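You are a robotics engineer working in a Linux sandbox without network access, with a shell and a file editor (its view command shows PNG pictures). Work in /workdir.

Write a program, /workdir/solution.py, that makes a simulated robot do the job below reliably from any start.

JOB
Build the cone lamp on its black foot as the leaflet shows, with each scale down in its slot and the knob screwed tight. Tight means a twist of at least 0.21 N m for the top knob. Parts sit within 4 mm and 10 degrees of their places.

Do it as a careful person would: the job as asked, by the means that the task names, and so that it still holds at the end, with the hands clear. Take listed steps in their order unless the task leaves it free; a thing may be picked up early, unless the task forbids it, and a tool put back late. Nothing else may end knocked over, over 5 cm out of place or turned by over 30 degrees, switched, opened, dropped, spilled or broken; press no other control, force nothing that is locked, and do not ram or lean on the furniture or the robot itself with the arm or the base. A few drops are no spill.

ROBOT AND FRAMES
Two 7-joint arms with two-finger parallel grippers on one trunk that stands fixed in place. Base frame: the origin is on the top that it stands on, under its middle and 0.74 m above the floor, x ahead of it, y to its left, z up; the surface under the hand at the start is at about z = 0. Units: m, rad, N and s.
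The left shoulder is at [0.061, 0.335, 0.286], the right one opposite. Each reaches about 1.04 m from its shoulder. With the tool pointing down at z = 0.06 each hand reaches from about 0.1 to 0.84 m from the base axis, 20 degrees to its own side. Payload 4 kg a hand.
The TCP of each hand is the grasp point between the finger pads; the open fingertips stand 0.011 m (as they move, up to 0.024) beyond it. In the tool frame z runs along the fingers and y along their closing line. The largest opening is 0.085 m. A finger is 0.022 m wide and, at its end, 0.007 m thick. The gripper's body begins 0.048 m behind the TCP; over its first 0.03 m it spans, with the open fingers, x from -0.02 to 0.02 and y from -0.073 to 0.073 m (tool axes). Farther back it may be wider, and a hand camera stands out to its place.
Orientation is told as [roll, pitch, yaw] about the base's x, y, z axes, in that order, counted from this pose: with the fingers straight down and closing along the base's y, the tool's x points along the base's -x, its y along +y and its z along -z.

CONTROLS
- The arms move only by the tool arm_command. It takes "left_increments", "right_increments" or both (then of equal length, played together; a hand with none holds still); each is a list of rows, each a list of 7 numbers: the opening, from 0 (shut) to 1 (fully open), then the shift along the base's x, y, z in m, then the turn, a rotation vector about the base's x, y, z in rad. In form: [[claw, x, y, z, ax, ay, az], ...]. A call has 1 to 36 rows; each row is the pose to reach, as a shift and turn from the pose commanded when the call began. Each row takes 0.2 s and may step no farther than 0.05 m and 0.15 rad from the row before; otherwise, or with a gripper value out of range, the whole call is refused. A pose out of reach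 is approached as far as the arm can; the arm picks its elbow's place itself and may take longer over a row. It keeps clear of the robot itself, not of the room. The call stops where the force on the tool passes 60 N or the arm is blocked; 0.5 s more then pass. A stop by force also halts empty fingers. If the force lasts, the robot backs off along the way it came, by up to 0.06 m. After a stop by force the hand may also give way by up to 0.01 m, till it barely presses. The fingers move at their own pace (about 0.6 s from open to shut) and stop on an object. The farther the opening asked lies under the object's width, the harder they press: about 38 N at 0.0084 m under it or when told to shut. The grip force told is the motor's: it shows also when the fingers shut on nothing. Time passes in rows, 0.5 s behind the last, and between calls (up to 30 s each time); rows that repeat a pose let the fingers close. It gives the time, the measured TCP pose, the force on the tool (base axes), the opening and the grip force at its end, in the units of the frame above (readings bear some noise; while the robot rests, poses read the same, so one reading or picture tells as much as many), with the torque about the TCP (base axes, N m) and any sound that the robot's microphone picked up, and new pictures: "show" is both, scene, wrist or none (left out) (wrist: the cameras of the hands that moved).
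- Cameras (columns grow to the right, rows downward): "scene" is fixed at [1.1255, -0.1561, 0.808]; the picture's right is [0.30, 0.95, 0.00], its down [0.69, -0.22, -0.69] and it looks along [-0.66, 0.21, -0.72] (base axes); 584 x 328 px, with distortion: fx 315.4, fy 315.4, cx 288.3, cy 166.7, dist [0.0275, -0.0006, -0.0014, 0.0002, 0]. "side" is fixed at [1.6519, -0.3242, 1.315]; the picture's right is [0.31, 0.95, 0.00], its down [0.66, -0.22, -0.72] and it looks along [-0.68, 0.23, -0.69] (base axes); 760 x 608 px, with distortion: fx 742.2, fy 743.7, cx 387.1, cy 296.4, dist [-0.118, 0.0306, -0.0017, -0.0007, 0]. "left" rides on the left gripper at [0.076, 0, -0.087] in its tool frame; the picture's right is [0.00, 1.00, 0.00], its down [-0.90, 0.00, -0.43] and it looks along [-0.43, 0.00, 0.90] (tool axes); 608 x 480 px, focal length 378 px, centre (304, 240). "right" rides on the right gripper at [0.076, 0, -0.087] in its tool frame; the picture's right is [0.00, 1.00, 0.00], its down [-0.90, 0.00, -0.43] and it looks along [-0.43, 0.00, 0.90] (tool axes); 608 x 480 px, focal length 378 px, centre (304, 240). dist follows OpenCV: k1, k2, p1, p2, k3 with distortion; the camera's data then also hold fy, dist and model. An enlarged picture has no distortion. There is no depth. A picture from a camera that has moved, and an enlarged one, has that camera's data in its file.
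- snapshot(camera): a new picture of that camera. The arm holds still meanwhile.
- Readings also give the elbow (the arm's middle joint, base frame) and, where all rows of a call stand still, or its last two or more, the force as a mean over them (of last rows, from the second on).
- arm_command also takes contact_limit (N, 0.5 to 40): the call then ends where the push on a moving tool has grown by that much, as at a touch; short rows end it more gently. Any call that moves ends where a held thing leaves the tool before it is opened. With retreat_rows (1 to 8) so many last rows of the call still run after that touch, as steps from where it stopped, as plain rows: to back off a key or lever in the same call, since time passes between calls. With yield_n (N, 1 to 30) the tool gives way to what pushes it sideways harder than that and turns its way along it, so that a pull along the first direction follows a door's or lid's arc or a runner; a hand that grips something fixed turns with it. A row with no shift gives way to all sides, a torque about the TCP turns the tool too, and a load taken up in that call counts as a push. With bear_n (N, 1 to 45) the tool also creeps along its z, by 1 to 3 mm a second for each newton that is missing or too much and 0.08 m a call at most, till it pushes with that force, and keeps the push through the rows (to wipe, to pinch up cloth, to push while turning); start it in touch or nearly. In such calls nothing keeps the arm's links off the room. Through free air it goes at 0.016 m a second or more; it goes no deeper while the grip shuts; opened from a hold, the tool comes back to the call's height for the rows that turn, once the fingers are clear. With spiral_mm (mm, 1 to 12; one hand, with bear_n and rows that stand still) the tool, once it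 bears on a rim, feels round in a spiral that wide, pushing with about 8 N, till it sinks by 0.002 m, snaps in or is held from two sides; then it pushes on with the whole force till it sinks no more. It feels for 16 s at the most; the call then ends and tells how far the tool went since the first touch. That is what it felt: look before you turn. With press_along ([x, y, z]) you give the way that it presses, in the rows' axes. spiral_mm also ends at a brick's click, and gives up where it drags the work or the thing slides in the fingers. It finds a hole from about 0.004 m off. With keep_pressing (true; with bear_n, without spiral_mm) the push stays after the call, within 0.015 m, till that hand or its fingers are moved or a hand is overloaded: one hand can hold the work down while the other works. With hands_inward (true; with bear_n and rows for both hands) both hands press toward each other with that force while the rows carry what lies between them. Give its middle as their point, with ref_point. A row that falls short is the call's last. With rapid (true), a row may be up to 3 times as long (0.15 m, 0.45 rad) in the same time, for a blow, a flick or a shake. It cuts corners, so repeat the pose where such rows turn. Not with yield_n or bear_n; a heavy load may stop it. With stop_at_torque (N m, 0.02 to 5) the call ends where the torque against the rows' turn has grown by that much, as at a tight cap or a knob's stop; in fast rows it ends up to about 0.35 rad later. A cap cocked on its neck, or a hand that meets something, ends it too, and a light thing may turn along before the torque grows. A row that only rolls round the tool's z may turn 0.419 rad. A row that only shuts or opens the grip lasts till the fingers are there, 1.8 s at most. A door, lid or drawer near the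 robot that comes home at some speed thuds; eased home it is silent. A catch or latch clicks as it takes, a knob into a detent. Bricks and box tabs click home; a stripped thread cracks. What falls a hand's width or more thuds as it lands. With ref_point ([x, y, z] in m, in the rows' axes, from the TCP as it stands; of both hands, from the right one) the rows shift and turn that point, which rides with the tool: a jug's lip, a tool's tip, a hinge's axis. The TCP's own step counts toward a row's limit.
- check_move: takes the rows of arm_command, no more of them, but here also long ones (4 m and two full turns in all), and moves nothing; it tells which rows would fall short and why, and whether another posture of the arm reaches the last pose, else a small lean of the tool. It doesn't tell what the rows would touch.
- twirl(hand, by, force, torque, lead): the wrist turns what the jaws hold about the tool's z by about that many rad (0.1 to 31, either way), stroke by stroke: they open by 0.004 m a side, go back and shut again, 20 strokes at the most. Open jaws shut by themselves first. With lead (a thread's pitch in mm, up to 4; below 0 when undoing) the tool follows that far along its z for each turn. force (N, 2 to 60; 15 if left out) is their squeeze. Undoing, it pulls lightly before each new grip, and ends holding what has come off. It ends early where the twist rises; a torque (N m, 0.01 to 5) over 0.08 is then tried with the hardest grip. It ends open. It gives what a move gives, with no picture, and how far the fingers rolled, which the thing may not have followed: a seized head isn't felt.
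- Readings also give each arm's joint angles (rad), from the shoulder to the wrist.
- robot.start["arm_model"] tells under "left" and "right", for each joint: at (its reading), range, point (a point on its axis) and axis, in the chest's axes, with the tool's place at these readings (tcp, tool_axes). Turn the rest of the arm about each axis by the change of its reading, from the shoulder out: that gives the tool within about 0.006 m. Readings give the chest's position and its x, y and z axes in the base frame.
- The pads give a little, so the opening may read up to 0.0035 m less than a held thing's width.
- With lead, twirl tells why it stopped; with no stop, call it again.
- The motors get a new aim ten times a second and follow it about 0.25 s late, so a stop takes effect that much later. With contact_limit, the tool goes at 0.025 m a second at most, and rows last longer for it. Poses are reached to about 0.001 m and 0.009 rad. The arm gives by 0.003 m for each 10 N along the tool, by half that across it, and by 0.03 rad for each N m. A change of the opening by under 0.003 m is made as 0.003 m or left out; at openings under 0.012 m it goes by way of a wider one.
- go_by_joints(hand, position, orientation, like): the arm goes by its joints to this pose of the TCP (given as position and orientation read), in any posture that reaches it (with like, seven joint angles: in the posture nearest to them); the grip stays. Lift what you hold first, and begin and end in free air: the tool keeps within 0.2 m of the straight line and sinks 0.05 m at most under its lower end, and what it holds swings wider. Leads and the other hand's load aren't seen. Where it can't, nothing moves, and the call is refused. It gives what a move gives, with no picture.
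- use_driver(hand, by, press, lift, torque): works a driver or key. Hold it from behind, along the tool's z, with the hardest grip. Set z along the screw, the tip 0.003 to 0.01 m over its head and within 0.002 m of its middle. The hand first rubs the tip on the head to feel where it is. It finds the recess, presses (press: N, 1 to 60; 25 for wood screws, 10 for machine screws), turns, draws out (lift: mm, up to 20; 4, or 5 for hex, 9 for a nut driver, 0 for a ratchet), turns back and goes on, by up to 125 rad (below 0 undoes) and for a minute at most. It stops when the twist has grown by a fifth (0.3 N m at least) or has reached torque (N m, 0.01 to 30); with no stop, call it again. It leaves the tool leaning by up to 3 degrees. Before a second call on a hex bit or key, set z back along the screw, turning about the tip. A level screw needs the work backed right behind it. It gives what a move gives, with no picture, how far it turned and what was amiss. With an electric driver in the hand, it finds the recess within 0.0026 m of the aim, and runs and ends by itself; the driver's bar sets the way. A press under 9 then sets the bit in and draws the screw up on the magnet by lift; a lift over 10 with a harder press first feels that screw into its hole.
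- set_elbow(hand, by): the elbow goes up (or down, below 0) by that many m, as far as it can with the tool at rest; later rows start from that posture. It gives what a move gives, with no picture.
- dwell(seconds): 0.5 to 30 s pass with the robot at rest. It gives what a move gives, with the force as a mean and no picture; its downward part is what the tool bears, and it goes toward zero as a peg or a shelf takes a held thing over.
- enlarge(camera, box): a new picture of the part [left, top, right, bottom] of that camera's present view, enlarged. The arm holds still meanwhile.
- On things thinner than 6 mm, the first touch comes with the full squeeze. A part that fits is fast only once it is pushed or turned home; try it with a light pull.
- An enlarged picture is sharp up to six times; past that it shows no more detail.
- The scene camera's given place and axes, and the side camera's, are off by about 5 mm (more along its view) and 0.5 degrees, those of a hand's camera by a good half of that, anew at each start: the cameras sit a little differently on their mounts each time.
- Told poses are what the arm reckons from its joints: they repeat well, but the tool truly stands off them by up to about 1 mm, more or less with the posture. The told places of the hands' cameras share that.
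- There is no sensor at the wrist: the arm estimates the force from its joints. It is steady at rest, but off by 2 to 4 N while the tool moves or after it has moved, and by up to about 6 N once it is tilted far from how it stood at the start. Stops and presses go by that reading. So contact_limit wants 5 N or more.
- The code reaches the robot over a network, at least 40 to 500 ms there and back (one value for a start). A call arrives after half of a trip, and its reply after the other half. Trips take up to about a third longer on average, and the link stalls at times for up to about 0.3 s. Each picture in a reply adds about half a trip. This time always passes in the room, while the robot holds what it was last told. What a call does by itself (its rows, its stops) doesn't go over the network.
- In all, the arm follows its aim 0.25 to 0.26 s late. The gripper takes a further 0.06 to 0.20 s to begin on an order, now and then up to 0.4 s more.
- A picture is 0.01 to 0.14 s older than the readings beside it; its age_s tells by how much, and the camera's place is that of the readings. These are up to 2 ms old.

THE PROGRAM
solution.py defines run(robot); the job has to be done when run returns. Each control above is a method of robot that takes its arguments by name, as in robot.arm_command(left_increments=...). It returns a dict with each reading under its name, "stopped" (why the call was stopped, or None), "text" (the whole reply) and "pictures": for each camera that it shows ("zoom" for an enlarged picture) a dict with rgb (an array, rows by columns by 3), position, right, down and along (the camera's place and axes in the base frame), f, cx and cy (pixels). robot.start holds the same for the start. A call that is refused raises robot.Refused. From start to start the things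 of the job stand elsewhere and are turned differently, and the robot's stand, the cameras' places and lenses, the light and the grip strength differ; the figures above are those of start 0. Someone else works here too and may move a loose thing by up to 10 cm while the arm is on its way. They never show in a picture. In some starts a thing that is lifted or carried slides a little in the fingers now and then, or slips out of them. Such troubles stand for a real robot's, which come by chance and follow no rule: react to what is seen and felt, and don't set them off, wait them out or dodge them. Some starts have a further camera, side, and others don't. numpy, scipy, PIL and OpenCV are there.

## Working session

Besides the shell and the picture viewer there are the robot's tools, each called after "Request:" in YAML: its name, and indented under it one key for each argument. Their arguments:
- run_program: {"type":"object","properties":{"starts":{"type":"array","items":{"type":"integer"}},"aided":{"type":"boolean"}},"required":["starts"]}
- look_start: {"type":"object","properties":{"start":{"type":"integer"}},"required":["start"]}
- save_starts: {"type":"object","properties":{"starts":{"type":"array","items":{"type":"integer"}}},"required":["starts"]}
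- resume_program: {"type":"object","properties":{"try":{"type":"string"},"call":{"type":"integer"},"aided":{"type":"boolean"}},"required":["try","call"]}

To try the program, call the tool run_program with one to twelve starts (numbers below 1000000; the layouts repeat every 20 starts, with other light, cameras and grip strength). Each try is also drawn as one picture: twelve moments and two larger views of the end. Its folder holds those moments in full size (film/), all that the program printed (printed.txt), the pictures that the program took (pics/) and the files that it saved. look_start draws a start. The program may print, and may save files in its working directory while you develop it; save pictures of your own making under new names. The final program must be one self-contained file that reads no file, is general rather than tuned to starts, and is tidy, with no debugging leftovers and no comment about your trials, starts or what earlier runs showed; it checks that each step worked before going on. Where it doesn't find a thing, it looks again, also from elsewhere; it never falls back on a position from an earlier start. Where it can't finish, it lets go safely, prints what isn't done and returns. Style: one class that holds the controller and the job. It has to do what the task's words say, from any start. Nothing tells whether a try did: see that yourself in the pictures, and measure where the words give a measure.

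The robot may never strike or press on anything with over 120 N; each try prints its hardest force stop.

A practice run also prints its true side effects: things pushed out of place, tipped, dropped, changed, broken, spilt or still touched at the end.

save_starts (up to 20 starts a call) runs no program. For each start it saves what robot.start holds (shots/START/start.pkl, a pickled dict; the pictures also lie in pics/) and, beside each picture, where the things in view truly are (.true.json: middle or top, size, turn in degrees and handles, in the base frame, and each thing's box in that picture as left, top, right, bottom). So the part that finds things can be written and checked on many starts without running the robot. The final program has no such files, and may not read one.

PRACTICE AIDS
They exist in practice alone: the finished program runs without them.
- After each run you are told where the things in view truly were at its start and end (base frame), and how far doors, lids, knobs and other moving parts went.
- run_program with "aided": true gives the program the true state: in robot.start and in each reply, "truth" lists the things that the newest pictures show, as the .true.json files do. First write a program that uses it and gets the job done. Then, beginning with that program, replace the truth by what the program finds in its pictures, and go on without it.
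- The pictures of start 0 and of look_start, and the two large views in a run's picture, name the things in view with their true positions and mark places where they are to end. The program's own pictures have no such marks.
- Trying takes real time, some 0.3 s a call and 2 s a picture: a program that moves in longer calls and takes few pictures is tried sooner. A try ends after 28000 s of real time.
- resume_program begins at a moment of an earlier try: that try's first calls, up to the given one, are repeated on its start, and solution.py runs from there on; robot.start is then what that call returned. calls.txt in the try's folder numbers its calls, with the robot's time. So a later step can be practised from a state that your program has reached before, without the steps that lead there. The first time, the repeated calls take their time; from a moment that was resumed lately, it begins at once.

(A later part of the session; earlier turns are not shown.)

```bash
cd /workdir; cat cal1.py rect.py grid.py pv.py summ.py mk.sh; ls runs runs/010_start1 runs/010_start1/pics | head -80
```

```text
from core import *
import pickle,glob
np.set_printoptions(precision=2,suppress=True,linewidth=200)
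def load(s): return pickle.load(open(f'runs/010_start{s}/pics.pkl' if s else 'runs/009_start0/pics.pkl','rb'))
def feats(p):
    v=view(p)
    ray=lambda uv:v['T'][:3,:3]@np.r_[(uv-v['c'])/v['f'],1]
    on=lambda uv,z:v['T'][:3,3]+ray(uv)*(z-v['T'][2,3])/ray(uv)[2]
    out={}
    for name,z,r0,sg in(('foot',0.025,0.0557,1),('hex',0.19,0.0119,-1),('top',0.194,0.0095,-1),('stud',0.212,0.0042,-1)):
        x=np.r_[v['T'][:2,3],r0,np.pi/4] if name in('foot','hex') else np.r_[x[:2],r0,x[3]]
        mk=(lambda x:circle(x[2],0,96)) if name=='foot' else (lambda x:circle(x[2]/2,0,32)) if name=='stud' else (lambda x:hexagon(x[2],0,x[3],8))
        sg=np.array(sg)
        if name in('foot','hex'):
            sh,sc=slide(v,pose([x[0],x[1],z]),mk(x),90,sg);x[:2]=on(project(v,[x[0],x[1],z])+sh,z)[:2]
        for R in (6,3,2) if name=='foot' else (3,2,2):
            q,n,w,off=edges(v,pose([x[0],x[1],z]),mk(x),R,sg)
            w=np.minimum(w,1.)
            f=lambda x:np.r_[w*((project(v,apply(pose([x[0],x[1],z]),mk(x)[:,:3]))-q)*n).sum(1),1e-3*(x[3]-np.pi/4)]
            r=least_squares(f,x,loss='cauchy',f_scale=R/6,x_scale=[1e-3,1e-3,1e-3,.1]);x=r.x
        out[name]=(np.r_[x[:2],z],x[2],x[3],np.median(np.abs(r.fun)),(w>0.5).mean())
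    return v,out
if __name__=='__main__':
    D={}
    for s in(0,1,3,6,10,12,13,16,17):
        P=load(s)
        for h in('left','right'):
            for i in(0,1,5):
                v,o=feats(P[f'c{h}{i}']);D[s,h,i]=(v['T'],o)
                if s in(0,10,6):print(s,h,i,*[f"{k} {o[k][1]*1000:.2f} {o[k][3]:.2f} {o[k][4]:.2f}|" for k in o],round(np.degrees(o['hex'][2]),2))
    pickle.dump(D,open('cal1.pkl','wb'))
    keys=sorted({k[:2] for k in D});names=['foot','hex','top','stud']
    def res(x):
        r=[];G=x[:8].reshape(4,2)
        for j,k in enumerate(keys):
            y=x[8+9*j:17+9*j];M=nudge(y[:6]);r+=[y[:3]/0.003,y[3:6]/0.005]
            for i in(0,1,5):
                T,o=D[k+(i,)];C=inv(T@M)
                for (sz,z),nm in zip(G,names):
                    P=apply(inv(T),o[nm][0]);Q=apply(C,[y[6],y[7],z])
                    r+=[(P[:2]*Q[2]/P[2]-Q[:2])/0.0003,[(o[nm][1]*((T@M)[2,3]-z)/(T[2,3]-o[nm][0][2])-sz)/(0.00004)]]
                d=(M[:3,:3]@T[:3,:3].T@[np.cos(o['hex'][2]),np.sin(o['hex'][2]),0]);d=T[:3,:3]@d;r+=[[(np.arctan2(d[1],d[0])-y[8])/0.003]]
        return np.concatenate(r)
    x0=np.r_[.055,.025,.0114,.187,.0087,.191,.0042,.21,np.concatenate([np.r_[np.zeros(6),D[k+(0,)][1]['foot'][0][:2],np.pi/4] for k in keys])]
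    r=least_squares(res,x0,loss='soft_l1',x_scale=1e-3,max_nfev=30);print(r.x[:8].reshape(4,2)*1000,np.median(np.abs(r.fun)))
    for j,k in enumerate(keys):print(k,r.x[8+9*j:17+9*j]*1000)
from core import *
import pickle
from PIL import Image
ML=nudge(np.array([0.39,.2,-2.77,-.33,-1.82,.36])*1e-3);MR=nudge(np.array([2.8,1.57,4.72,7.3,4.96,-2.61])*1e-3)
def L(run,n,M): return view(pickle.load(open(f'runs/{run}/{n}.pkl','rb')),M)
def rect(v,o,ex,ey,xr,yr,k,step=5,gain=1.0):
    xs=np.arange(xr[0]*k,xr[1]*k)/k;ys=np.arange(yr[1]*k,yr[0]*k,-1)/k
    P=np.array(o)+xs[None,:,None]*1e-3*np.array(ex)+ys[:,None,None]*1e-3*np.array(ey)
    uv=project(v,P).astype(np.float32);im=cv2.remap(v['rgb'],uv[...,0],uv[...,1],cv2.INTER_CUBIC)
    im=(255*(im/255.)**(1/gain)).astype(np.uint8);ov=im.copy()
    for x in range(int(np.ceil(xr[0]/step))*step,xr[1],step):
        c=int((x-xr[0])*k);cv2.line(ov,(c,0),(c,im.shape[0]),(0,255,255),1)
    for y in range(int(np.ceil(yr[0]/step))*step,yr[1],step):
        c=int((yr[1]-y)*k);cv2.line(ov,(0,c),(im.shape[1],c),(0,255,255),1)
    im=cv2.addWeighted(im,.75,ov,.25,0)
    for x in range(int(np.ceil(xr[0]/step/2))*step*2,xr[1],2*step): cv2.putText(im,str(x),(int((x-xr[0])*k),im.shape[0]-3),0,.35,(0,255,0))
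    for y in range(int(np.ceil(yr[0]/step/2))*step*2,yr[1],2*step): cv2.putText(im,str(y),(0,int((yr[1]-y)*k)),0,.35,(0,255,0))
    return im
def show(ims):
    h=max(i.shape[0] for i in ims);Image.fromarray(np.hstack([np.pad(i,((0,h-i.shape[0]),(0,4),(0,0))) for i in ims])).save('v/a.png')
U=np.array([1,-1,0])/2**.5;V=np.array([1,1,0])/2**.5;Z=np.array([0,0,1.])
import sys,numpy as np
from PIL import Image,ImageDraw
d=sys.argv[1];cols=int(sys.argv[2]);names=sys.argv[3:]
W,H=608,480
import os
sc=float(os.environ.get('SC',1));W=int(W*sc);H=int(H*sc)
out=Image.new('RGB',(W*cols,H*((len(names)+cols-1)//cols)))
for i,n in enumerate(names):
    im=Image.open(f'{d}/{n}' if n.endswith(('.png','.jpg')) else f'{d}/{n}.png').convert('RGB')
    k=min(W/im.width,H/im.height)
    if abs(k-1)>0.01: im=im.resize((int(im.width*k),int(im.height*k)),Image.LANCZOS)
    ImageDraw.Draw(im).text((3,3),n,fill=(0,255,0))
    out.paste(im,(W*(i%cols),H*(i//cols)))
out.save('v/a.png')
import sys,pickle,numpy as np,os
from PIL import Image,ImageDraw
cols=int(sys.argv[1]);items=sys.argv[2:];sc=float(os.environ.get('SC',1));W,H=int(608*sc),int(480*sc)
out=Image.new('RGB',(W*cols,H*((len(items)+cols-1)//cols)))
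for i,it in enumerate(items):
    s,n=it.split(':');d=f'runs/010_start{s}' if s!='0' else 'runs/009_start0'
    im=Image.fromarray(pickle.load(open(d+'/pics.pkl','rb'))[n]['rgb']);im.thumbnail((W,H),Image.LANCZOS);ImageDraw.Draw(im).text((3,3),it,fill=(0,255,0));out.paste(im,(W*(i%cols),H*(i//cols)))
out.save('v/a.png')
import json,glob,pickle
for s in range(20):
    th={}
    d=pickle.load(open(f'shots/{s}/start.pkl','rb'))
    print('==',s,list(d['pictures']), d['left_position'],d['right_position'], d['pictures']['scene']['position'])
    seen=set()
    for f in glob.glob(f'shots/{s}/pics/*.true.json'):
        for t in json.load(open(f))['things']:
            k=(t['name'],tuple(t['centre']))
            if k in seen: continue
            seen.add(k)
            if 'veneer' in t['name'] and s>0:
                th.setdefault(t['name'],[]).append(t['centre'][:2]+[t['yaw']]);continue
            print('  ',t['name'],t['centre'],t['size'],t['yaw'],t['tilt'],t['foot_top_z'],{k:v for k,v in t.items() if k not in('name','centre','size','yaw','tilt','foot_top_z','box')})
    for k,v in th.items(): print('  ',k,len(v),v[0])
#!/bin/bash
cat devlib.py $1 > solution.py
runs:
002_start1
003_start0
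004_start0
005_start0
006_start0
007_start0
008_start0
009_start0
010_start1
010_start10
010_start12
010_start13
010_start16
010_start17
010_start3
010_start6

runs/010_start1:
calls.txt
film
film.png
log.txt
pics
pics.pkl
printed.txt
solution.py

runs/010_start1/pics:
000_left.json
000_left.png
000_right.json
000_right.png
000_scene.json
000_scene.png
000_side.json
000_side.png
003_left.json
003_left.png
006_right.json
006_right.png
010_left.json
010_left.png
012_zoom.json
012_zoom.png
013_left.json
013_left.png
016_zoom.json
016_zoom.png
019_zoom.json
019_zoom.png
022_zoom.json
022_zoom.png
025_zoom.json
025_zoom.png
027_zoom.json
027_zoom.png
031_zoom.json
031_zoom.png
032_right.json
032_right.png
035_zoom.json
035_zoom.png
037_zoom.json
037_zoom.png
041_zoom.json
041_zoom.png
044_zoom.json
044_zoom.png
046_zoom.json
046_zoom.png
```

```bash
cd /workdir; cat runs/010_start1/solution.py | tail -60; python3 summ.py 2>&1 | cut -c1-200 | grep -v veneer | head -120; ls shots/0 shots/0/pics
```

```text
class Arm:
    def __init__(s,start,h):
        m=start['arm_model'][h];c=np.array(start['chest position']);A=np.array(start['chest axes']).T
        s.at=np.array(m['at']);s.lim=np.array(m['range']);s.pt=np.array(m['point'])@A.T+c;s.ax=np.array(m['axis'])@A.T
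        s.ax/=np.linalg.norm(s.ax,axis=1)[:,None]
        s.tcp=A@m['tcp']+c;s.R=Rot.from_matrix(A@np.array(m['tool_axes']).T).as_matrix()
    def fk(s,q):
        R=np.eye(3);t=np.zeros(3);P=[];X=[]
        for i in range(7):
            P.append(R@s.pt[i]+t);X.append(R@s.ax[i])
            Q=rodr(s.ax[i]*(q[i]-s.at[i]));t=t+R@(s.pt[i]-Q@s.pt[i]);R=R@Q
        return R@s.tcp+t,R@s.R,np.array(P),np.array(X)
    def ik(s,p,R,q0=None):
        side=1 if s.pt[0][1]>0 else -1
        if q0 is None:
            w=p-0.31*R[:,2]-s.pt[1];az=np.arctan2(w[1],w[0])
            q=np.array([az*s.ax[0][2],0.5,0,1.4,0,1.2,0.]);free=True
        else: q=np.array(q0,float)
        for it in range(80):
            t,Q,P,X=s.fk(q)
            e=np.r_[p-t,0.3*Rot.from_matrix(R@Q.T).as_rotvec()]
            J=np.vstack([np.cross(X,t-P).T,0.3*X.T])
            Ji=J.T@np.linalg.inv(J@J.T+1e-4*np.eye(6))
            g=np.zeros(7);g[2]=-0.3*q[2]
            g+=np.clip(q,s.lim[:,0]+0.12,s.lim[:,1]-0.12)-q
            dq=Ji@e+(g-Ji@J@g)*(it<70)
            q+=dq*min(1,0.4/np.abs(dq).max());q[6]=(q[6]+np.pi)%(2*np.pi)-np.pi
            if np.abs(dq).max()<1e-3:break
        return q,np.linalg.norm(e),min((q-s.lim[:,0]).min(),(s.lim[:,1]-q).min())
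def run(robot):
    d=Dev(robot); D=np.radians
    np.set_printoptions(precision=3,suppress=True,linewidth=200)
    arm={h:Arm(robot.start,h) for h in('left','right')}
    out=open('log.txt','w');pics={}
    def jgo(h,p,yaw,tilt=0):
        R=tool(D(yaw),D(tilt));p=np.array(p,float);q,e,m=arm[h].ik(p,R);t=d.last['t']
        try: r=d.upd(robot.go_by_joints(hand=h,position=p.tolist(),orientation=Rot.from_matrix(R@R0).as_euler('xyz').tolist(),like=q.tolist()))
        except robot.Refused as x: print('refused',h,p,yaw,tilt,q,e,m,x,file=out);return
        print(h,p,yaw,tilt,q,round(e,4),round(m,2),'->',np.array(r[h+'_joint angles'])-q,(d.pos(h)-p)*1000,round(r['t']-t,1),r['stopped'],[l for l in r['text'].split('\n') if not l.startswith(('left_','right_','chest','t:'))],file=out)
    def cam(h,c,yaw,tilt): jgo(h,np.array(c)-tool(D(yaw),D(tilt))@CAM,yaw,tilt)
    def snap(h,n):
        pics[n]=robot.snapshot(camera=h)['pictures'][h];pics[n]['hand']=h;pics[n]['tcp']=d.pos(h);pics[n]['R']=d.rot(h);pics[n]['q']=d.last[h+'_joint angles']
    def view(h,P,n,m=12):
        R=d.rot(h);p=dict(position=d.pos(h)+R@CAM,right=R[:,1],down=R@[-0.903,0,-0.43],along=R@[-0.43,0,0.903],f=378.3,cx=304,cy=240)
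        uv=proj(p,np.array(P));lo=np.maximum(uv.min(0)-m,0);hi=np.minimum(uv.max(0)+m,[608,480])
        pics[n]=robot.enlarge(camera=h,box=[int(x) for x in(*lo,*hi)])['pictures']['zoom'];pics[n]['hand']=h;pics[n]['tcp']=d.pos(h);pics[n]['R']=d.rot(h);pics[n]['q']=d.last[h+'_joint angles']
    F=np.array([0.44,-0.028,0])
    if robot.start['truth'][2]['centre'][0]<0.72 and robot.start['truth'][2]['name'].startswith('large v'): F+=[-0.035,-0.035,0]
    PF=[F+[0.055*np.cos(a),0.055*np.sin(a),0.025] for a in np.arange(8)*np.pi/4]+[F+[0,0,0.22]]
    cam('left',[0.33,0.22,0.52],170,-25);snap('left','o0')
    cam('right',[0.66,-0.16,0.52],-170,-25);snap('right','o1')
    cam('right',[0.45,-0.35,0.5],-170,-25)
    cam('left',[0.56,0.05,0.52],140,-25);snap('left','o2')
    for h,s in(('left',1),('right',-1)):
        for i,(yaw,tilt,z,off) in enumerate([(135,-25,0.52,0),(135,-45,0.38,0),(15,0,0.36,.06),(135,0,0.36,.06),(255,0,0.36,.06),(215,-30,0.38,0)]):
            y=D(s*yaw)
            cam(h,F+[-off*np.cos(y),-off*np.sin(y),z],s*yaw,tilt);view(h,PF,f'c{h}{i}')
            if i==0: snap(h,'o3'+h)
        cam(h,[0.42,s*0.35,0.5],s*170,-25)
    pickle.dump(pics,open('pics.pkl','wb'));out.close()
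== 0 ['scene', 'right', 'left', 'side'] [0.4293, 0.1647, 0.3072] [0.4411, -0.1278, 0.3059] [ 1.1255 -0.1561  0.808 ]
   light sleeve [0.453, 0.088, 0.052] [0.034, 0.034, 0.085] -139.0 0 [0.009, 0.094] {}
   large lamp ring [0.622, -0.077, 0.029] [0.108, 0.108, 0.04] 141.0 0 [0.009, 0.049] {}
   medium lamp ring [0.482, -0.194, 0.027] [0.089, 0.089, 0.035] -125.0 0 [0.009, 0.044] {}
   small lamp ring [0.545, 0.146, 0.014] [0.056, 0.056, 0.01] -18.0 0 [0.009, 0.019] {}
== 1 ['scene', 'right', 'left', 'side'] [0.4905, 0.2341, 0.3051] [0.4192, -0.1883, 0.3369] [ 1.2592 -0.2088  0.6776]
   light sleeve [0.688, 0.098, 0.016] [0.034, 0.034, 0.085] -45.0 90 [-0.004, 0.037] {}
   large lamp ring [0.651, -0.064, 0.029] [0.108, 0.108, 0.04] 135.0 0 [0.009, 0.049] {}
   medium lamp ring [0.53, -0.202, 0.027] [0.089, 0.089, 0.035] -100.0 0 [0.009, 0.044] {}
   small lamp ring [0.588, 0.096, 0.014] [0.056, 0.056, 0.01] 151.0 0 [0.009, 0.019] {}
== 2 ['scene', 'right', 'left', 'side'] [0.3337, 0.1737, 0.388] [0.4271, -0.17, 0.2942] [ 1.1545 -0.1603  0.8025]
   light sleeve [0.541, 0.059, 0.052] [0.034, 0.034, 0.085] 26.0 0 [0.009, 0.094] {}
   large lamp ring [0.651, -0.064, 0.029] [0.108, 0.108, 0.04] 135.0 0 [0.009, 0.049] {}
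   medium lamp ring [0.52, -0.18, 0.027] [0.089, 0.089, 0.035] 50.0 0 [0.009, 0.044] {}
   small lamp ring [0.537, 0.158, 0.014] [0.056, 0.056, 0.01] 51.0 0 [0.009, 0.019] {}
== 3 ['scene', 'right', 'left', 'side'] [0.4249, 0.1751, 0.315] [0.4334, -0.1533, 0.3184] [ 1.4896 -0.1236  0.9278]
   light sleeve [0.536, 0.074, 0.052] [0.034, 0.034, 0.085] -169.0 0 [0.009, 0.094] {}
   large lamp ring [0.651, -0.064, 0.029] [0.108, 0.108, 0.04] 135.0 0 [0.009, 0.049] {}
   medium lamp ring [0.509, -0.182, 0.027] [0.089, 0.089, 0.035] 145.0 0 [0.009, 0.044] {}
   small lamp ring [0.621, 0.106, 0.011] [0.056, 0.056, 0.01] -155.0 12 [-0.001, 0.024] {}
== 4 ['scene', 'right', 'left', 'side'] [0.4194, 0.1887, 0.3273] [0.3603, -0.1105, 0.3898] [ 1.4988 -0.0489  0.9884]
   light sleeve [0.601, 0.028, 0.052] [0.034, 0.034, 0.085] 135.0 0 [0.009, 0.094] {}
   large lamp ring [0.679, -0.038, 0.029] [0.108, 0.108, 0.04] 123.0 0 [0.009, 0.049] {}
   medium lamp ring [0.52, -0.158, 0.027] [0.089, 0.089, 0.035] -97.0 0 [0.009, 0.044] {}
   small lamp ring [0.565, 0.117, 0.014] [0.056, 0.056, 0.01] -59.0 0 [0.009, 0.019] {}
== 5 ['scene', 'right', 'left', 'side'] [0.4068, 0.2144, 0.3175] [0.4183, -0.1908, 0.3531] [1.3783 0.0954 1.1192]
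   light sleeve [0.704, 0.086, 0.017] [0.034, 0.034, 0.085] -47.0 91 [-0.005, 0.038] {}
   large lamp ring [0.618, -0.028, 0.029] [0.108, 0.108, 0.04] 42.0 0 [0.009, 0.049] {}
   medium lamp ring [0.522, -0.204, 0.027] [0.089, 0.089, 0.035] 171.0 0 [0.009, 0.044] {}
   small lamp ring [0.489, 0.079, 0.014] [0.056, 0.056, 0.01] -110.0 0 [0.009, 0.019] {}
== 6 ['scene', 'right', 'left', 'side'] [0.4145, 0.1996, 0.3345] [0.3518, -0.1354, 0.3861] [ 1.0339 -0.2773  0.8714]
   light sleeve [0.725, 0.06, 0.016] [0.034, 0.034, 0.085] 138.0 90 [-0.004, 0.037] {}
   large lamp ring [0.651, -0.064, 0.029] [0.108, 0.108, 0.04] 135.0 0 [0.009, 0.049] {}
   medium lamp ring [0.493, -0.172, 0.027] [0.089, 0.089, 0.035] 93.0 0 [0.009, 0.044] {}
   small lamp ring [0.561, 0.024, 0.014] [0.056, 0.056, 0.01] 68.0 0 [0.009, 0.019] {}
== 7 ['scene', 'right', 'left', 'side'] [0.4747, 0.2647, 0.3101] [0.4431, -0.1225, 0.3111] [ 1.1837 -0.3537  0.6743]
   light sleeve [0.479, 0.223, 0.052] [0.034, 0.034, 0.085] -56.0 0 [0.009, 0.094] {}
   large lamp ring [0.625, -0.112, 0.029] [0.108, 0.108, 0.04] -37.0 0 [0.009, 0.049] {}
   medium lamp ring [0.504, -0.189, 0.027] [0.089, 0.089, 0.035] 150.0 0 [0.009, 0.044] {}
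   small lamp ring [0.556, 0.055, 0.014] [0.056, 0.056, 0.01] -167.0 0 [0.009, 0.019] {}
== 8 ['scene', 'right', 'left', 'side'] [0.4285, 0.1681, 0.3202] [0.4836, -0.2474, 0.3149] [ 1.0875 -0.16    0.835 ]
   light sleeve [0.507, 0.039, 0.052] [0.034, 0.034, 0.085] -45.0 0 [0.009, 0.094] {}
   large lamp ring [0.651, -0.064, 0.029] [0.108, 0.108, 0.04] 135.0 0 [0.009, 0.049] {}
   medium lamp ring [0.511, -0.213, 0.027] [0.089, 0.089, 0.035] -160.0 0 [0.009, 0.044] {}
   small lamp ring [0.627, 0.1, 0.011] [0.056, 0.056, 0.01] 98.0 12 [-0.002, 0.024] {}
== 9 ['scene', 'right', 'left', 'side'] [0.4864, 0.2423, 0.3031] [0.4227, -0.1811, 0.3647] [ 1.2104 -0.1121  0.747 ]
   light sleeve [0.468, 0.113, 0.052] [0.034, 0.034, 0.085] 123.0 0 [0.009, 0.094] {}
   large lamp ring [0.653, -0.095, 0.029] [0.108, 0.108, 0.04] -133.0 0 [0.009, 0.049] {}
   medium lamp ring [0.499, -0.18, 0.027] [0.089, 0.089, 0.035] -86.0 0 [0.009, 0.044] {}
   small lamp ring [0.548, 0.069, 0.014] [0.056, 0.056, 0.01] 135.0 0 [0.009, 0.019] {}
== 10 ['scene', 'right', 'left', 'side'] [0.42, 0.1868, 0.3276] [0.4089, -0.2118, 0.3814] [ 1.4652 -0.3135  0.9228]
   light sleeve [0.543, 0.033, 0.052] [0.034, 0.034, 0.085] 27.0 0 [0.009, 0.094] {}
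   large lamp ring [0.651, -0.064, 0.029] [0.108, 0.108, 0.04] 135.0 0 [0.009, 0.049] {}
   medium lamp ring [0.511, -0.172, 0.027] [0.089, 0.089, 0.035] 36.0 0 [0.009, 0.044] {}
   small lamp ring [0.602, 0.124, 0.011] [0.056, 0.056, 0.01] 139.0 13 [0.0, 0.023] {}
== 11 ['scene', 'right', 'left', 'side'] [0.4387, 0.1396, 0.3091] [0.4232, -0.1785, 0.3345] [ 1.4654 -0.2979  0.9114]
   light sleeve [0.564, -0.01, 0.052] [0.034, 0.034, 0.085] -106.0 0 [0.009, 0.094] {}
   large lamp ring [0.651, -0.064, 0.029] [0.108, 0.108, 0.04] 135.0 0 [0.009, 0.049] {}
   medium lamp ring [0.516, -0.216, 0.027] [0.089, 0.089, 0.035] 140.0 0 [0.009, 0.044] {}
   small lamp ring [0.6, 0.07, 0.014] [0.056, 0.056, 0.01] -171.0 0 [0.009, 0.019] {}
== 12 ['scene', 'right', 'left', 'side'] [0.4391, 0.1363, 0.3174] [0.4702, -0.2724, 0.3514] [1.222  0.0106 0.775 ]
   light sleeve [0.599, 0.026, 0.052] [0.034, 0.034, 0.085] -148.0 0 [0.009, 0.094] {}
   large lamp ring [0.65, -0.081, 0.029] [0.108, 0.108, 0.04] 117.0 0 [0.009, 0.049] {}
   medium lamp ring [0.547, -0.176, 0.027] [0.089, 0.089, 0.035] -60.0 0 [0.009, 0.044] {}
   small lamp ring [0.513, 0.046, 0.014] [0.056, 0.056, 0.01] 135.0 0 [0.009, 0.019] {}
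== 13 ['scene', 'right', 'left', 'side'] [0.4104, 0.208, 0.3165] [0.4295, -0.1635, 0.3172] [ 1.1415 -0.3854  0.6876]
   light sleeve [0.635, 0.069, 0.052] [0.034, 0.034, 0.085] -137.0 0 [0.009, 0.094] {}
   large lamp ring [0.651, -0.064, 0.029] [0.108, 0.108, 0.04] 135.0 0 [0.009, 0.049] {}
   medium lamp ring [0.541, -0.173, 0.027] [0.089, 0.089, 0.035] 135.0 0 [0.009, 0.044] {}
   small lamp ring [0.409, 0.124, 0.014] [0.056, 0.056, 0.01] 113.0 0 [0.009, 0.019] {}
== 14 ['scene', 'right', 'left', 'side'] [0.4863, 0.242, 0.3104] [0.3547, -0.125, 0.385] [ 1.5258 -0.2453  0.8664]
   light sleeve [0.523, 0.031, 0.052] [0.034, 0.034, 0.085] -94.0 0 [0.009, 0.094] {}
   large lamp ring [0.651, -0.064, 0.029] [0.108, 0.108, 0.04] 135.0 0 [0.009, 0.049] {}
   medium lamp ring [0.53, -0.117, 0.027] [0.089, 0.089, 0.035] -44.0 0 [0.009, 0.044] {}
   small lamp ring [0.614, 0.111, 0.011] [0.056, 0.056, 0.01] -55.0 13 [-0.001, 0.023] {}
== 15 ['scene', 'right', 'left', 'side'] [0.4833, 0.2487, 0.3104] [0.4262, -0.1711, 0.3008] [ 1.5426 -0.3218  0.861 ]
   light sleeve [0.61, 0.09, 0.052] [0.034, 0.034, 0.085] 43.0 0 [0.009, 0.094] {}
   large lamp ring [0.639, -0.039, 0.029] [0.108, 0.108, 0.04] 16.0 0 [0.009, 0.049] {}
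   medium lamp ring [0.509, -0.165, 0.027] [0.089, 0.089, 0.035] -101.0 0 [0.009, 0.044] {}
   small lamp ring [0.387, 0.315, 0.014] [0.056, 0.056, 0.01] 11.0 0 [0.009, 0.019] {}
== 16 ['scene', 'right', 'left', 'side'] [0.4102, 0.2085, 0.3009] [0.4334, -0.1534, 0.3164] [ 1.4234 -0.2568  0.9891]
   light sleeve [0.559, -0.015, 0.052] [0.034, 0.034, 0.085] 114.0 0 [0.009, 0.094] {}
   large lamp ring [0.716, 0.002, 0.028] [0.108, 0.108, 0.04] -39.0 9 [-0.001, 0.057] {}
   medium lamp ring [0.553, -0.187, 0.027] [0.089, 0.089, 0.035] 170.0 0 [0.009, 0.044] {}
   small lamp ring [0.516, 0.177, 0.014] [0.056, 0.056, 0.01] -68.0 0 [0.009, 0.019] {}
== 17 ['scene', 'right', 'left', 'side'] [0.3364, 0.1681, 0.388] [0.3589, -0.1122, 0.3733] [1.1891 0.0705 0.7911]
   light sleeve [0.54, 0.013, 0.052] [0.034, 0.034, 0.085] 175.0 0 [0.009, 0.094] {}
   large lamp ring [0.651, -0.064, 0.029] [0.108, 0.108, 0.04] 135.0 0 [0.009, 0.049] {}
   medium lamp ring [0.572, -0.165, 0.027] [0.089, 0.089, 0.035] -56.0 0 [0.009, 0.044] {}
   small lamp ring [0.329, 0.053, 0.014] [0.056, 0.056, 0.01] 64.0 0 [0.009, 0.019] {}
== 18 ['scene', 'right', 'left', 'side'] [0.5, 0.2131, 0.3051] [0.4293, -0.1632, 0.346] [ 1.1561 -0.009   0.8504]
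   light sleeve [0.683, 0.103, 0.017] [0.034, 0.034, 0.085] -52.0 91 [-0.008, 0.041] {}
   large lamp ring [0.668, -0.078, 0.029] [0.108, 0.108, 0.04] -42.0 0 [0.009, 0.049] {}
   medium lamp ring [0.559, -0.172, 0.027] [0.089, 0.089, 0.035] 157.0 0 [0.009, 0.044] {}
   small lamp ring [0.469, 0.105, 0.014] [0.056, 0.056, 0.01] -71.0 0 [0.009, 0.019] {}
== 19 ['scene', 'right', 'left', 'side'] [0.4217, 0.1837, 0.3498] [0.4937, -0.2271, 0.3084] [1.2289 0.1099 0.7366]
   light sleeve [0.346, -0.073, 0.052] [0.034, 0.034, 0.085] -142.0 0 [0.009, 0.094] {}
   large lamp ring [0.651, -0.064, 0.029] [0.108, 0.108, 0.04] 135.0 0 [0.009, 0.049] {}
   medium lamp ring [0.487, -0.177, 0.027] [0.089, 0.089, 0.035] 110.0 0 [0.009, 0.044] {}
   small lamp ring [0.553, 0.151, 0.014] [0.056, 0.056, 0.01] -74.0 0 [0.009, 0.019] {}
shots/0:
pics
start.pkl

shots/0/pics:
000_left.json
000_left.png
000_left.true.json
000_right.json
000_right.png
000_right.true.json
000_scene.json
000_scene.png
000_scene.true.json
000_side.json
000_side.png
000_side.true.json
```

View /workdir/start0/pics/000_side.png

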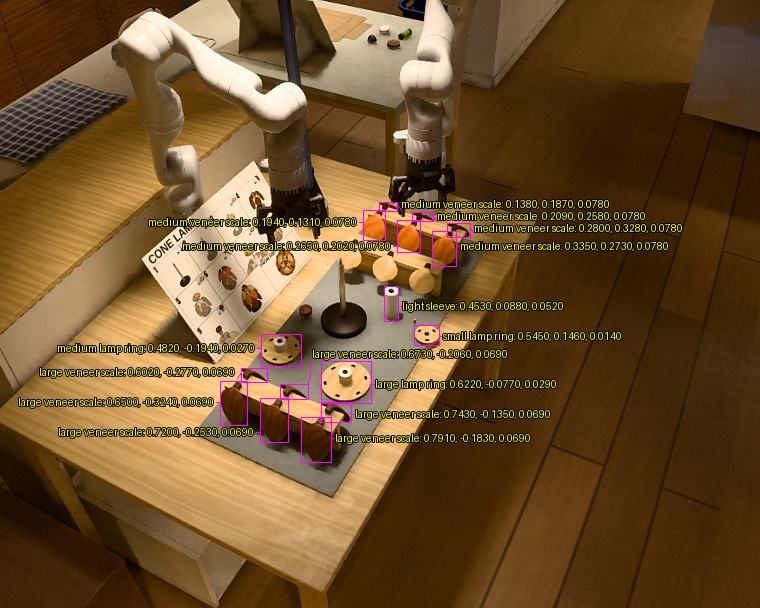

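```bash
cd /workdir; python3 pv.py 3 0:o0 0:o1 0:o2 0:o3left 0:o3right 1:o1
```

```text
(no output)
```

View /workdir/v/a.png

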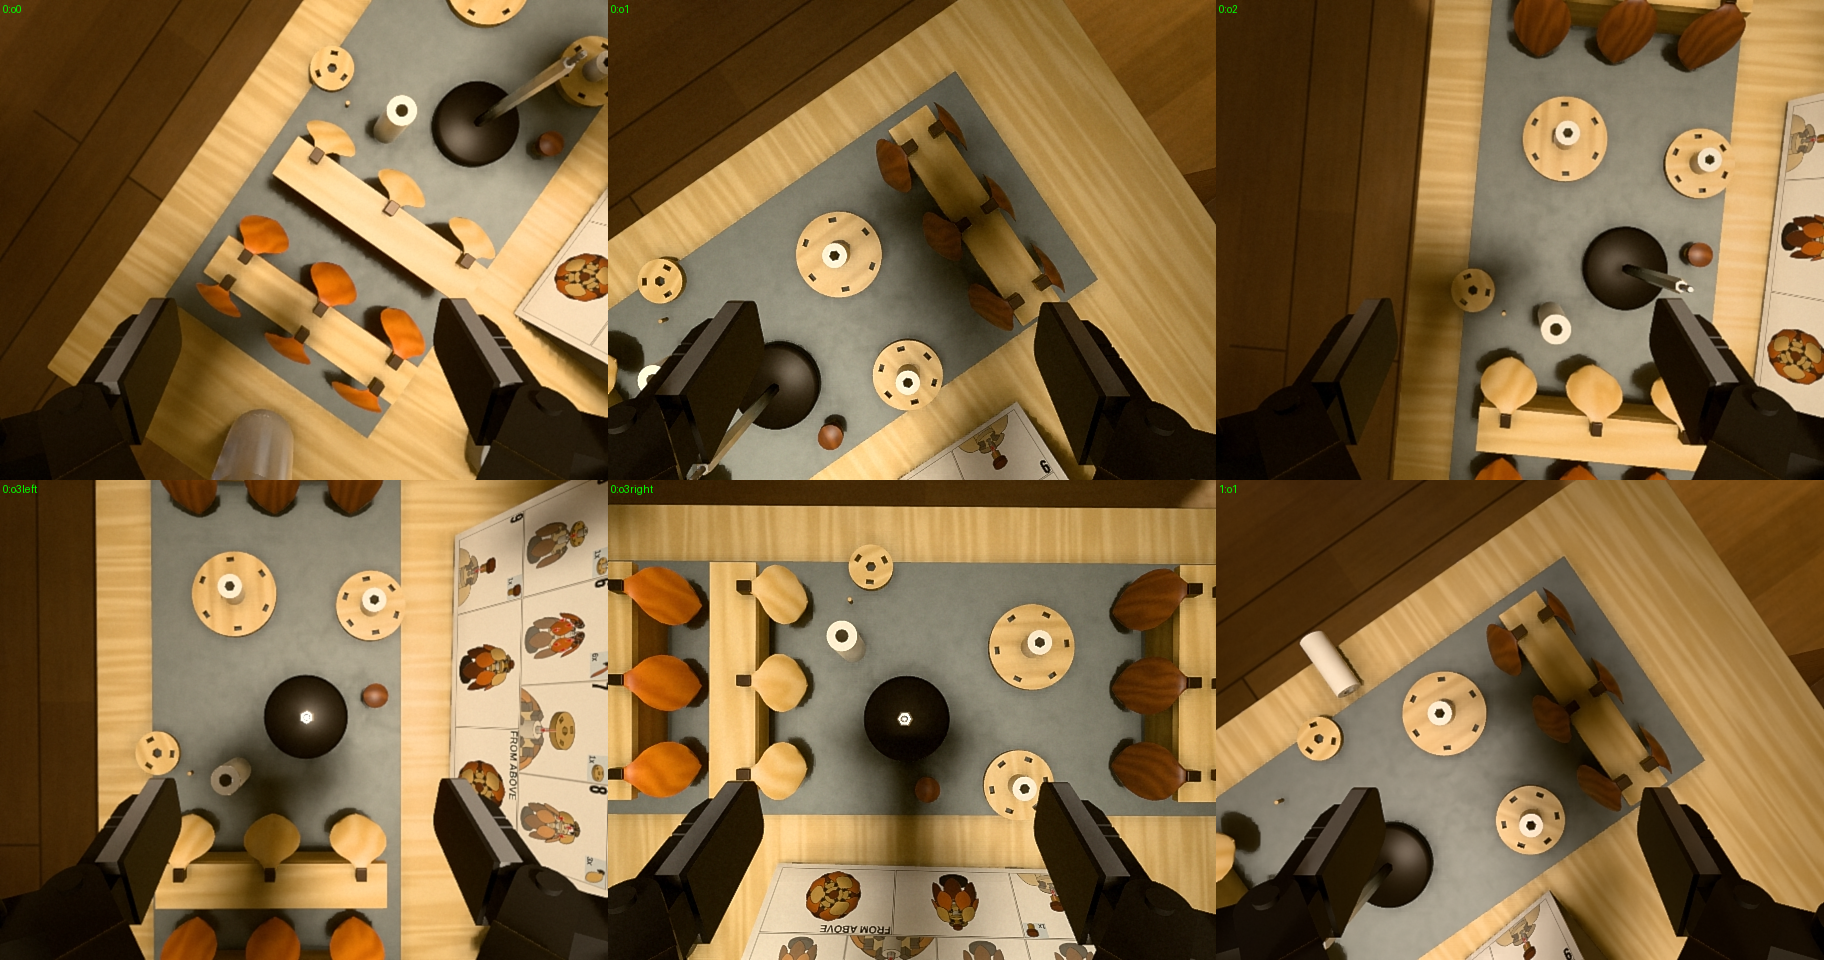

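```bash
cd /workdir; ls runs/005_start0/*.png runs/006_start0/*.png | xargs -n1 basename | tr '\n' ' '; tail -50 runs/006_start0/solution.py; SC=0.8 python3 grid.py runs/006_start0 4 L_0 L_1 L_2 L_3 M_0 M_1 M_2 M_3 S_0 S_1 S_2 S_3
```

```text
above.png film.png fin.png large_a.png large_az.png large_t.png large_tz.png lring_t.png lring_tz.png med_a.png med_az.png med_t.png med_tz.png mring_t.png mring_tz.png post_a.png post_az.png post_b.png post_bz.png post_t.png post_tz.png r_above.png r_fin.png r_s4.png r_s7.png r_s8.png r_s9.png s4.png s7.png s8.png s9.png sleeve_tz.png small_a.png small_az.png small_t.png small_tz.png sring_t.png sring_tz.png L_0.png L_1.png L_2.png L_3.png Lbz.png Lfz.png Lfzz.png Ls.png Lsz.png Lszz.png M_0.png M_1.png M_2.png M_3.png Mfz.png Msz.png S_0.png S_1.png S_2.png S_3.png Sfz.png Ssz.png film.png         d=ray(p,uv);M=np.eye(3)-np.outer(d,d);A+=M;b+=M@p['position']
    return np.linalg.solve(A,b)
def run(robot):
    d=Dev(robot); D=np.radians
    def short(h):
        r=d.last; print(r['t'],r[h+'_position'],r[h+'_orientation'],r[h+'_force'],r[h+'_opening'],r[h+'_finger_force'],r[h+'_joint angles'],r['stopped'])
    def pick(h,head,yaw,n):
        f=np.array([np.cos(yaw),np.sin(yaw),0])
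        p=np.array([*head,0.1275])+0.004*f
        d.go(h,p+[0,0,0.12],yaw,op=0.3)
        d.go(h,p+[0,0,0.03],yaw); short(h)
        d.zoomc(h,2,n+'_0')
        d.go(h,p,yaw,step=0.01,contact_limit=8); short(h)
        d.go(h,p,yaw); short(h)
        d.zoomc(h,2,n+'_1')
        d.go(h,p,yaw,op=0); short(h)
        d.zoomc(h,2,n+'_2')
        d.go(h,p+[0,0,0.03],yaw,step=0.005); short(h)
        d.zoomc(h,2,n+'_3')
        d.go(h,p+[0,0,0.2],yaw); short(h)
        return p
    def back(h,p,yaw):
        d.go(h,p+[0,0,0.2],yaw)
        d.go(h,p+[0,0,0.02],yaw);d.go(h,p+[0,0,0.02],yaw)
        d.go(h,p,yaw,step=0.005,contact_limit=8); short(h)
        d.go(h,d.pos(h),yaw,op=0.3); short(h)
        d.go(h,p+[0,0,0.2],yaw)
    d.go('left',[0.45,0.3,0.35],0)
    p=pick('right',(0.684,-0.217),D(-45),'L')
    d.go('right',[0.55,-0.1,0.33],D(0))
    d.go('left',[0.5,0.3,0.35],D(270))
    d.look('left',[0.54,-0.1,0.29],D(270),D(64),0.25);short('left')
    d.snap('left','Ls');d.zoomc('left',2.5,'Lsz');d.zoom('left',[240,220,340,300],'Lszz')
    d.go('right',[0.55,-0.1,0.33],D(-270))
    d.zoomc('left',2.5,'Lfz');d.zoom('left',[254,220,354,300],'Lfzz')
    d.go('right',[0.55,-0.1,0.33],D(-90))
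    d.zoomc('left',2.5,'Lbz')
    d.go('left',[0.45,0.3,0.35],D(135))
    back('right',p,D(-45))
    d.go('right',[0.45,-0.3,0.35],D(-45))
    for n,head in(('M',(0.2495,0.2175)),('S',(0.3450,0.1215))):
        p=pick('left',head,D(135),n)
        d.go('left',[0.5,0.1,0.33],D(180))
        d.go('right',[0.45,-0.3,0.35],D(-270))
        d.look('right',[0.52,0.1,0.29],D(-270),D(64),0.25);short('right')
        d.zoomc('right',2.5,n+'sz')
        d.go('left',[0.5,0.1,0.33],D(270))
        d.zoomc('right',2.5,n+'fz')
        d.go('right',[0.45,-0.3,0.35],D(-270))
        back('left',p,D(135))
```

View /workdir/v/a.png

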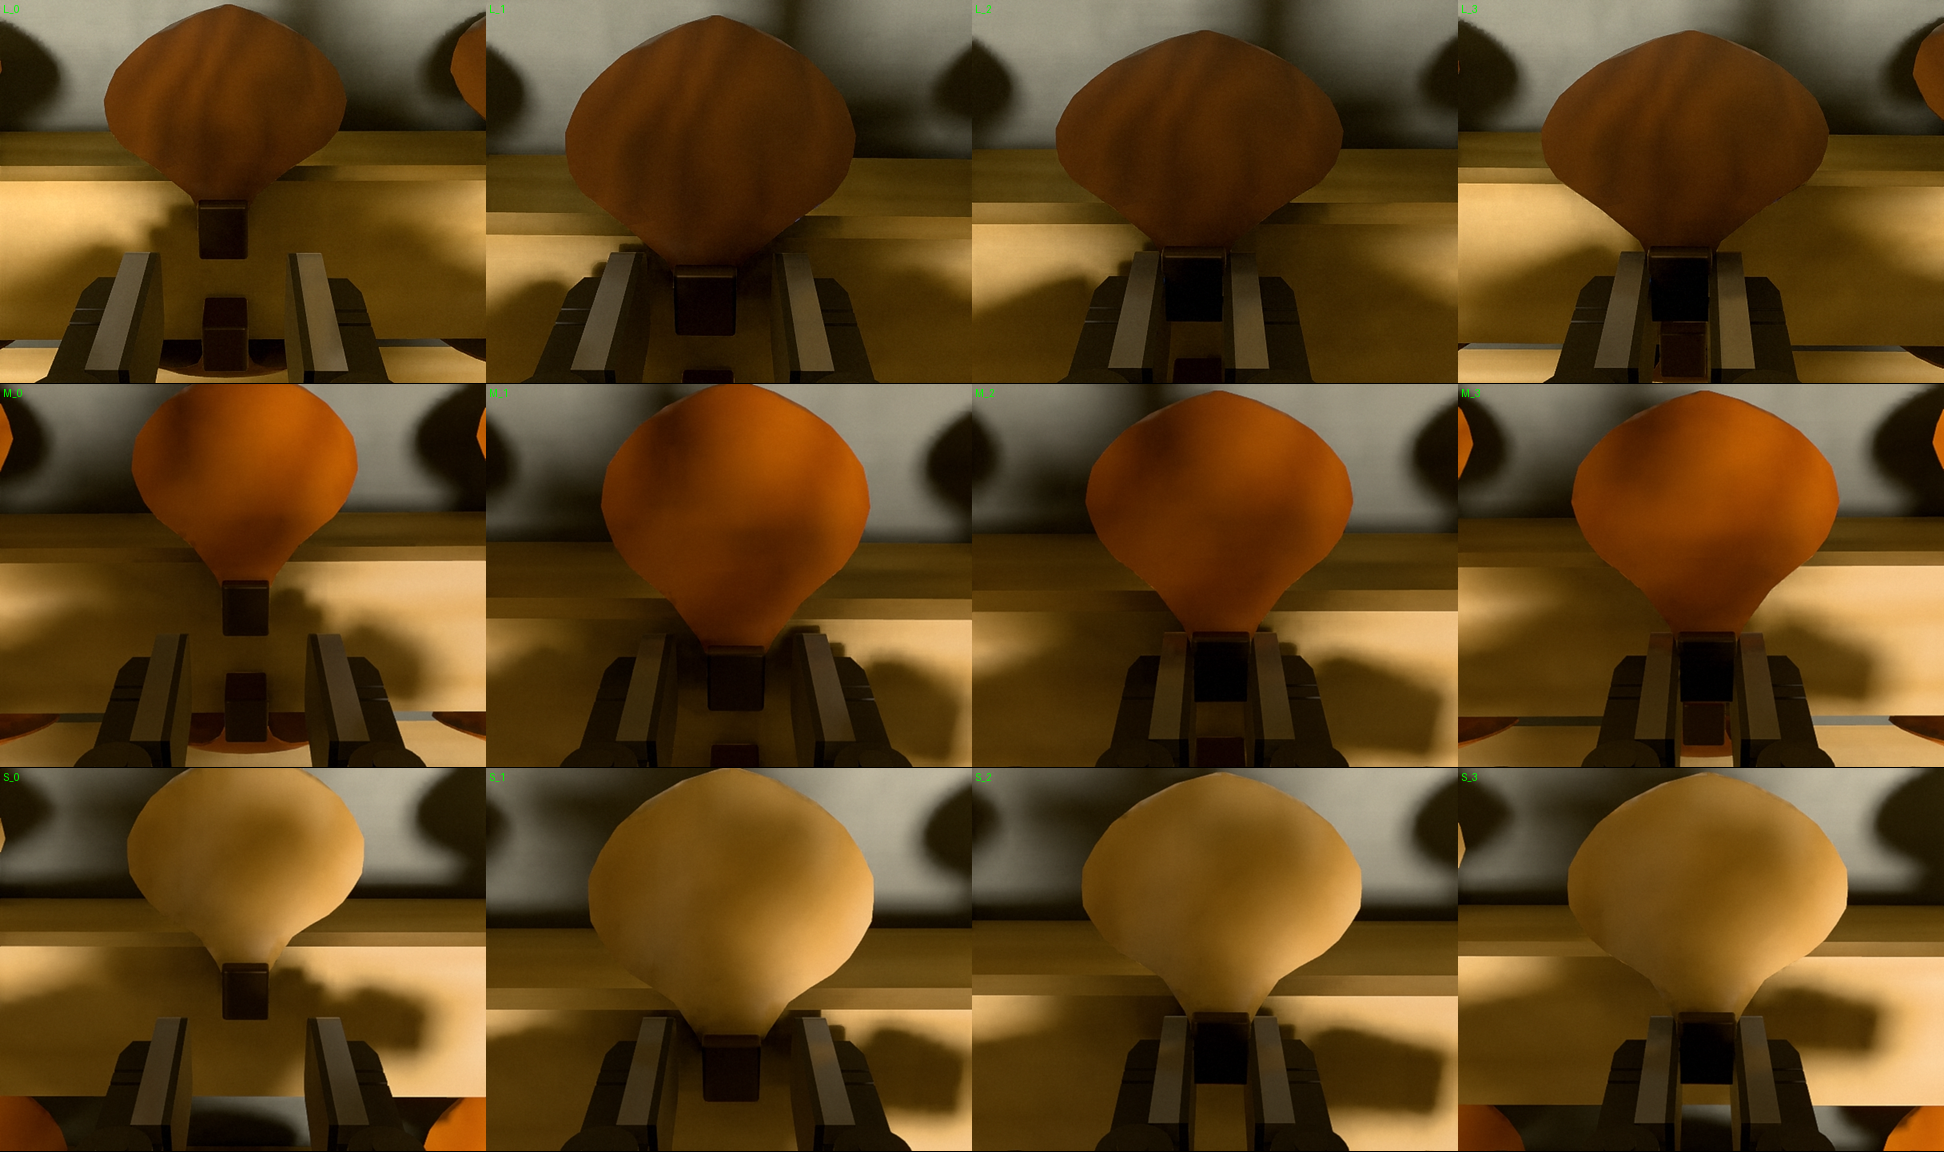

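```bash
cd /workdir; SC=0.8 python3 grid.py runs/006_start0 4 Lsz Lszz Lfz Lfzz Lbz Msz Mfz Ssz Sfz Ls
```

```text
(no output)
```

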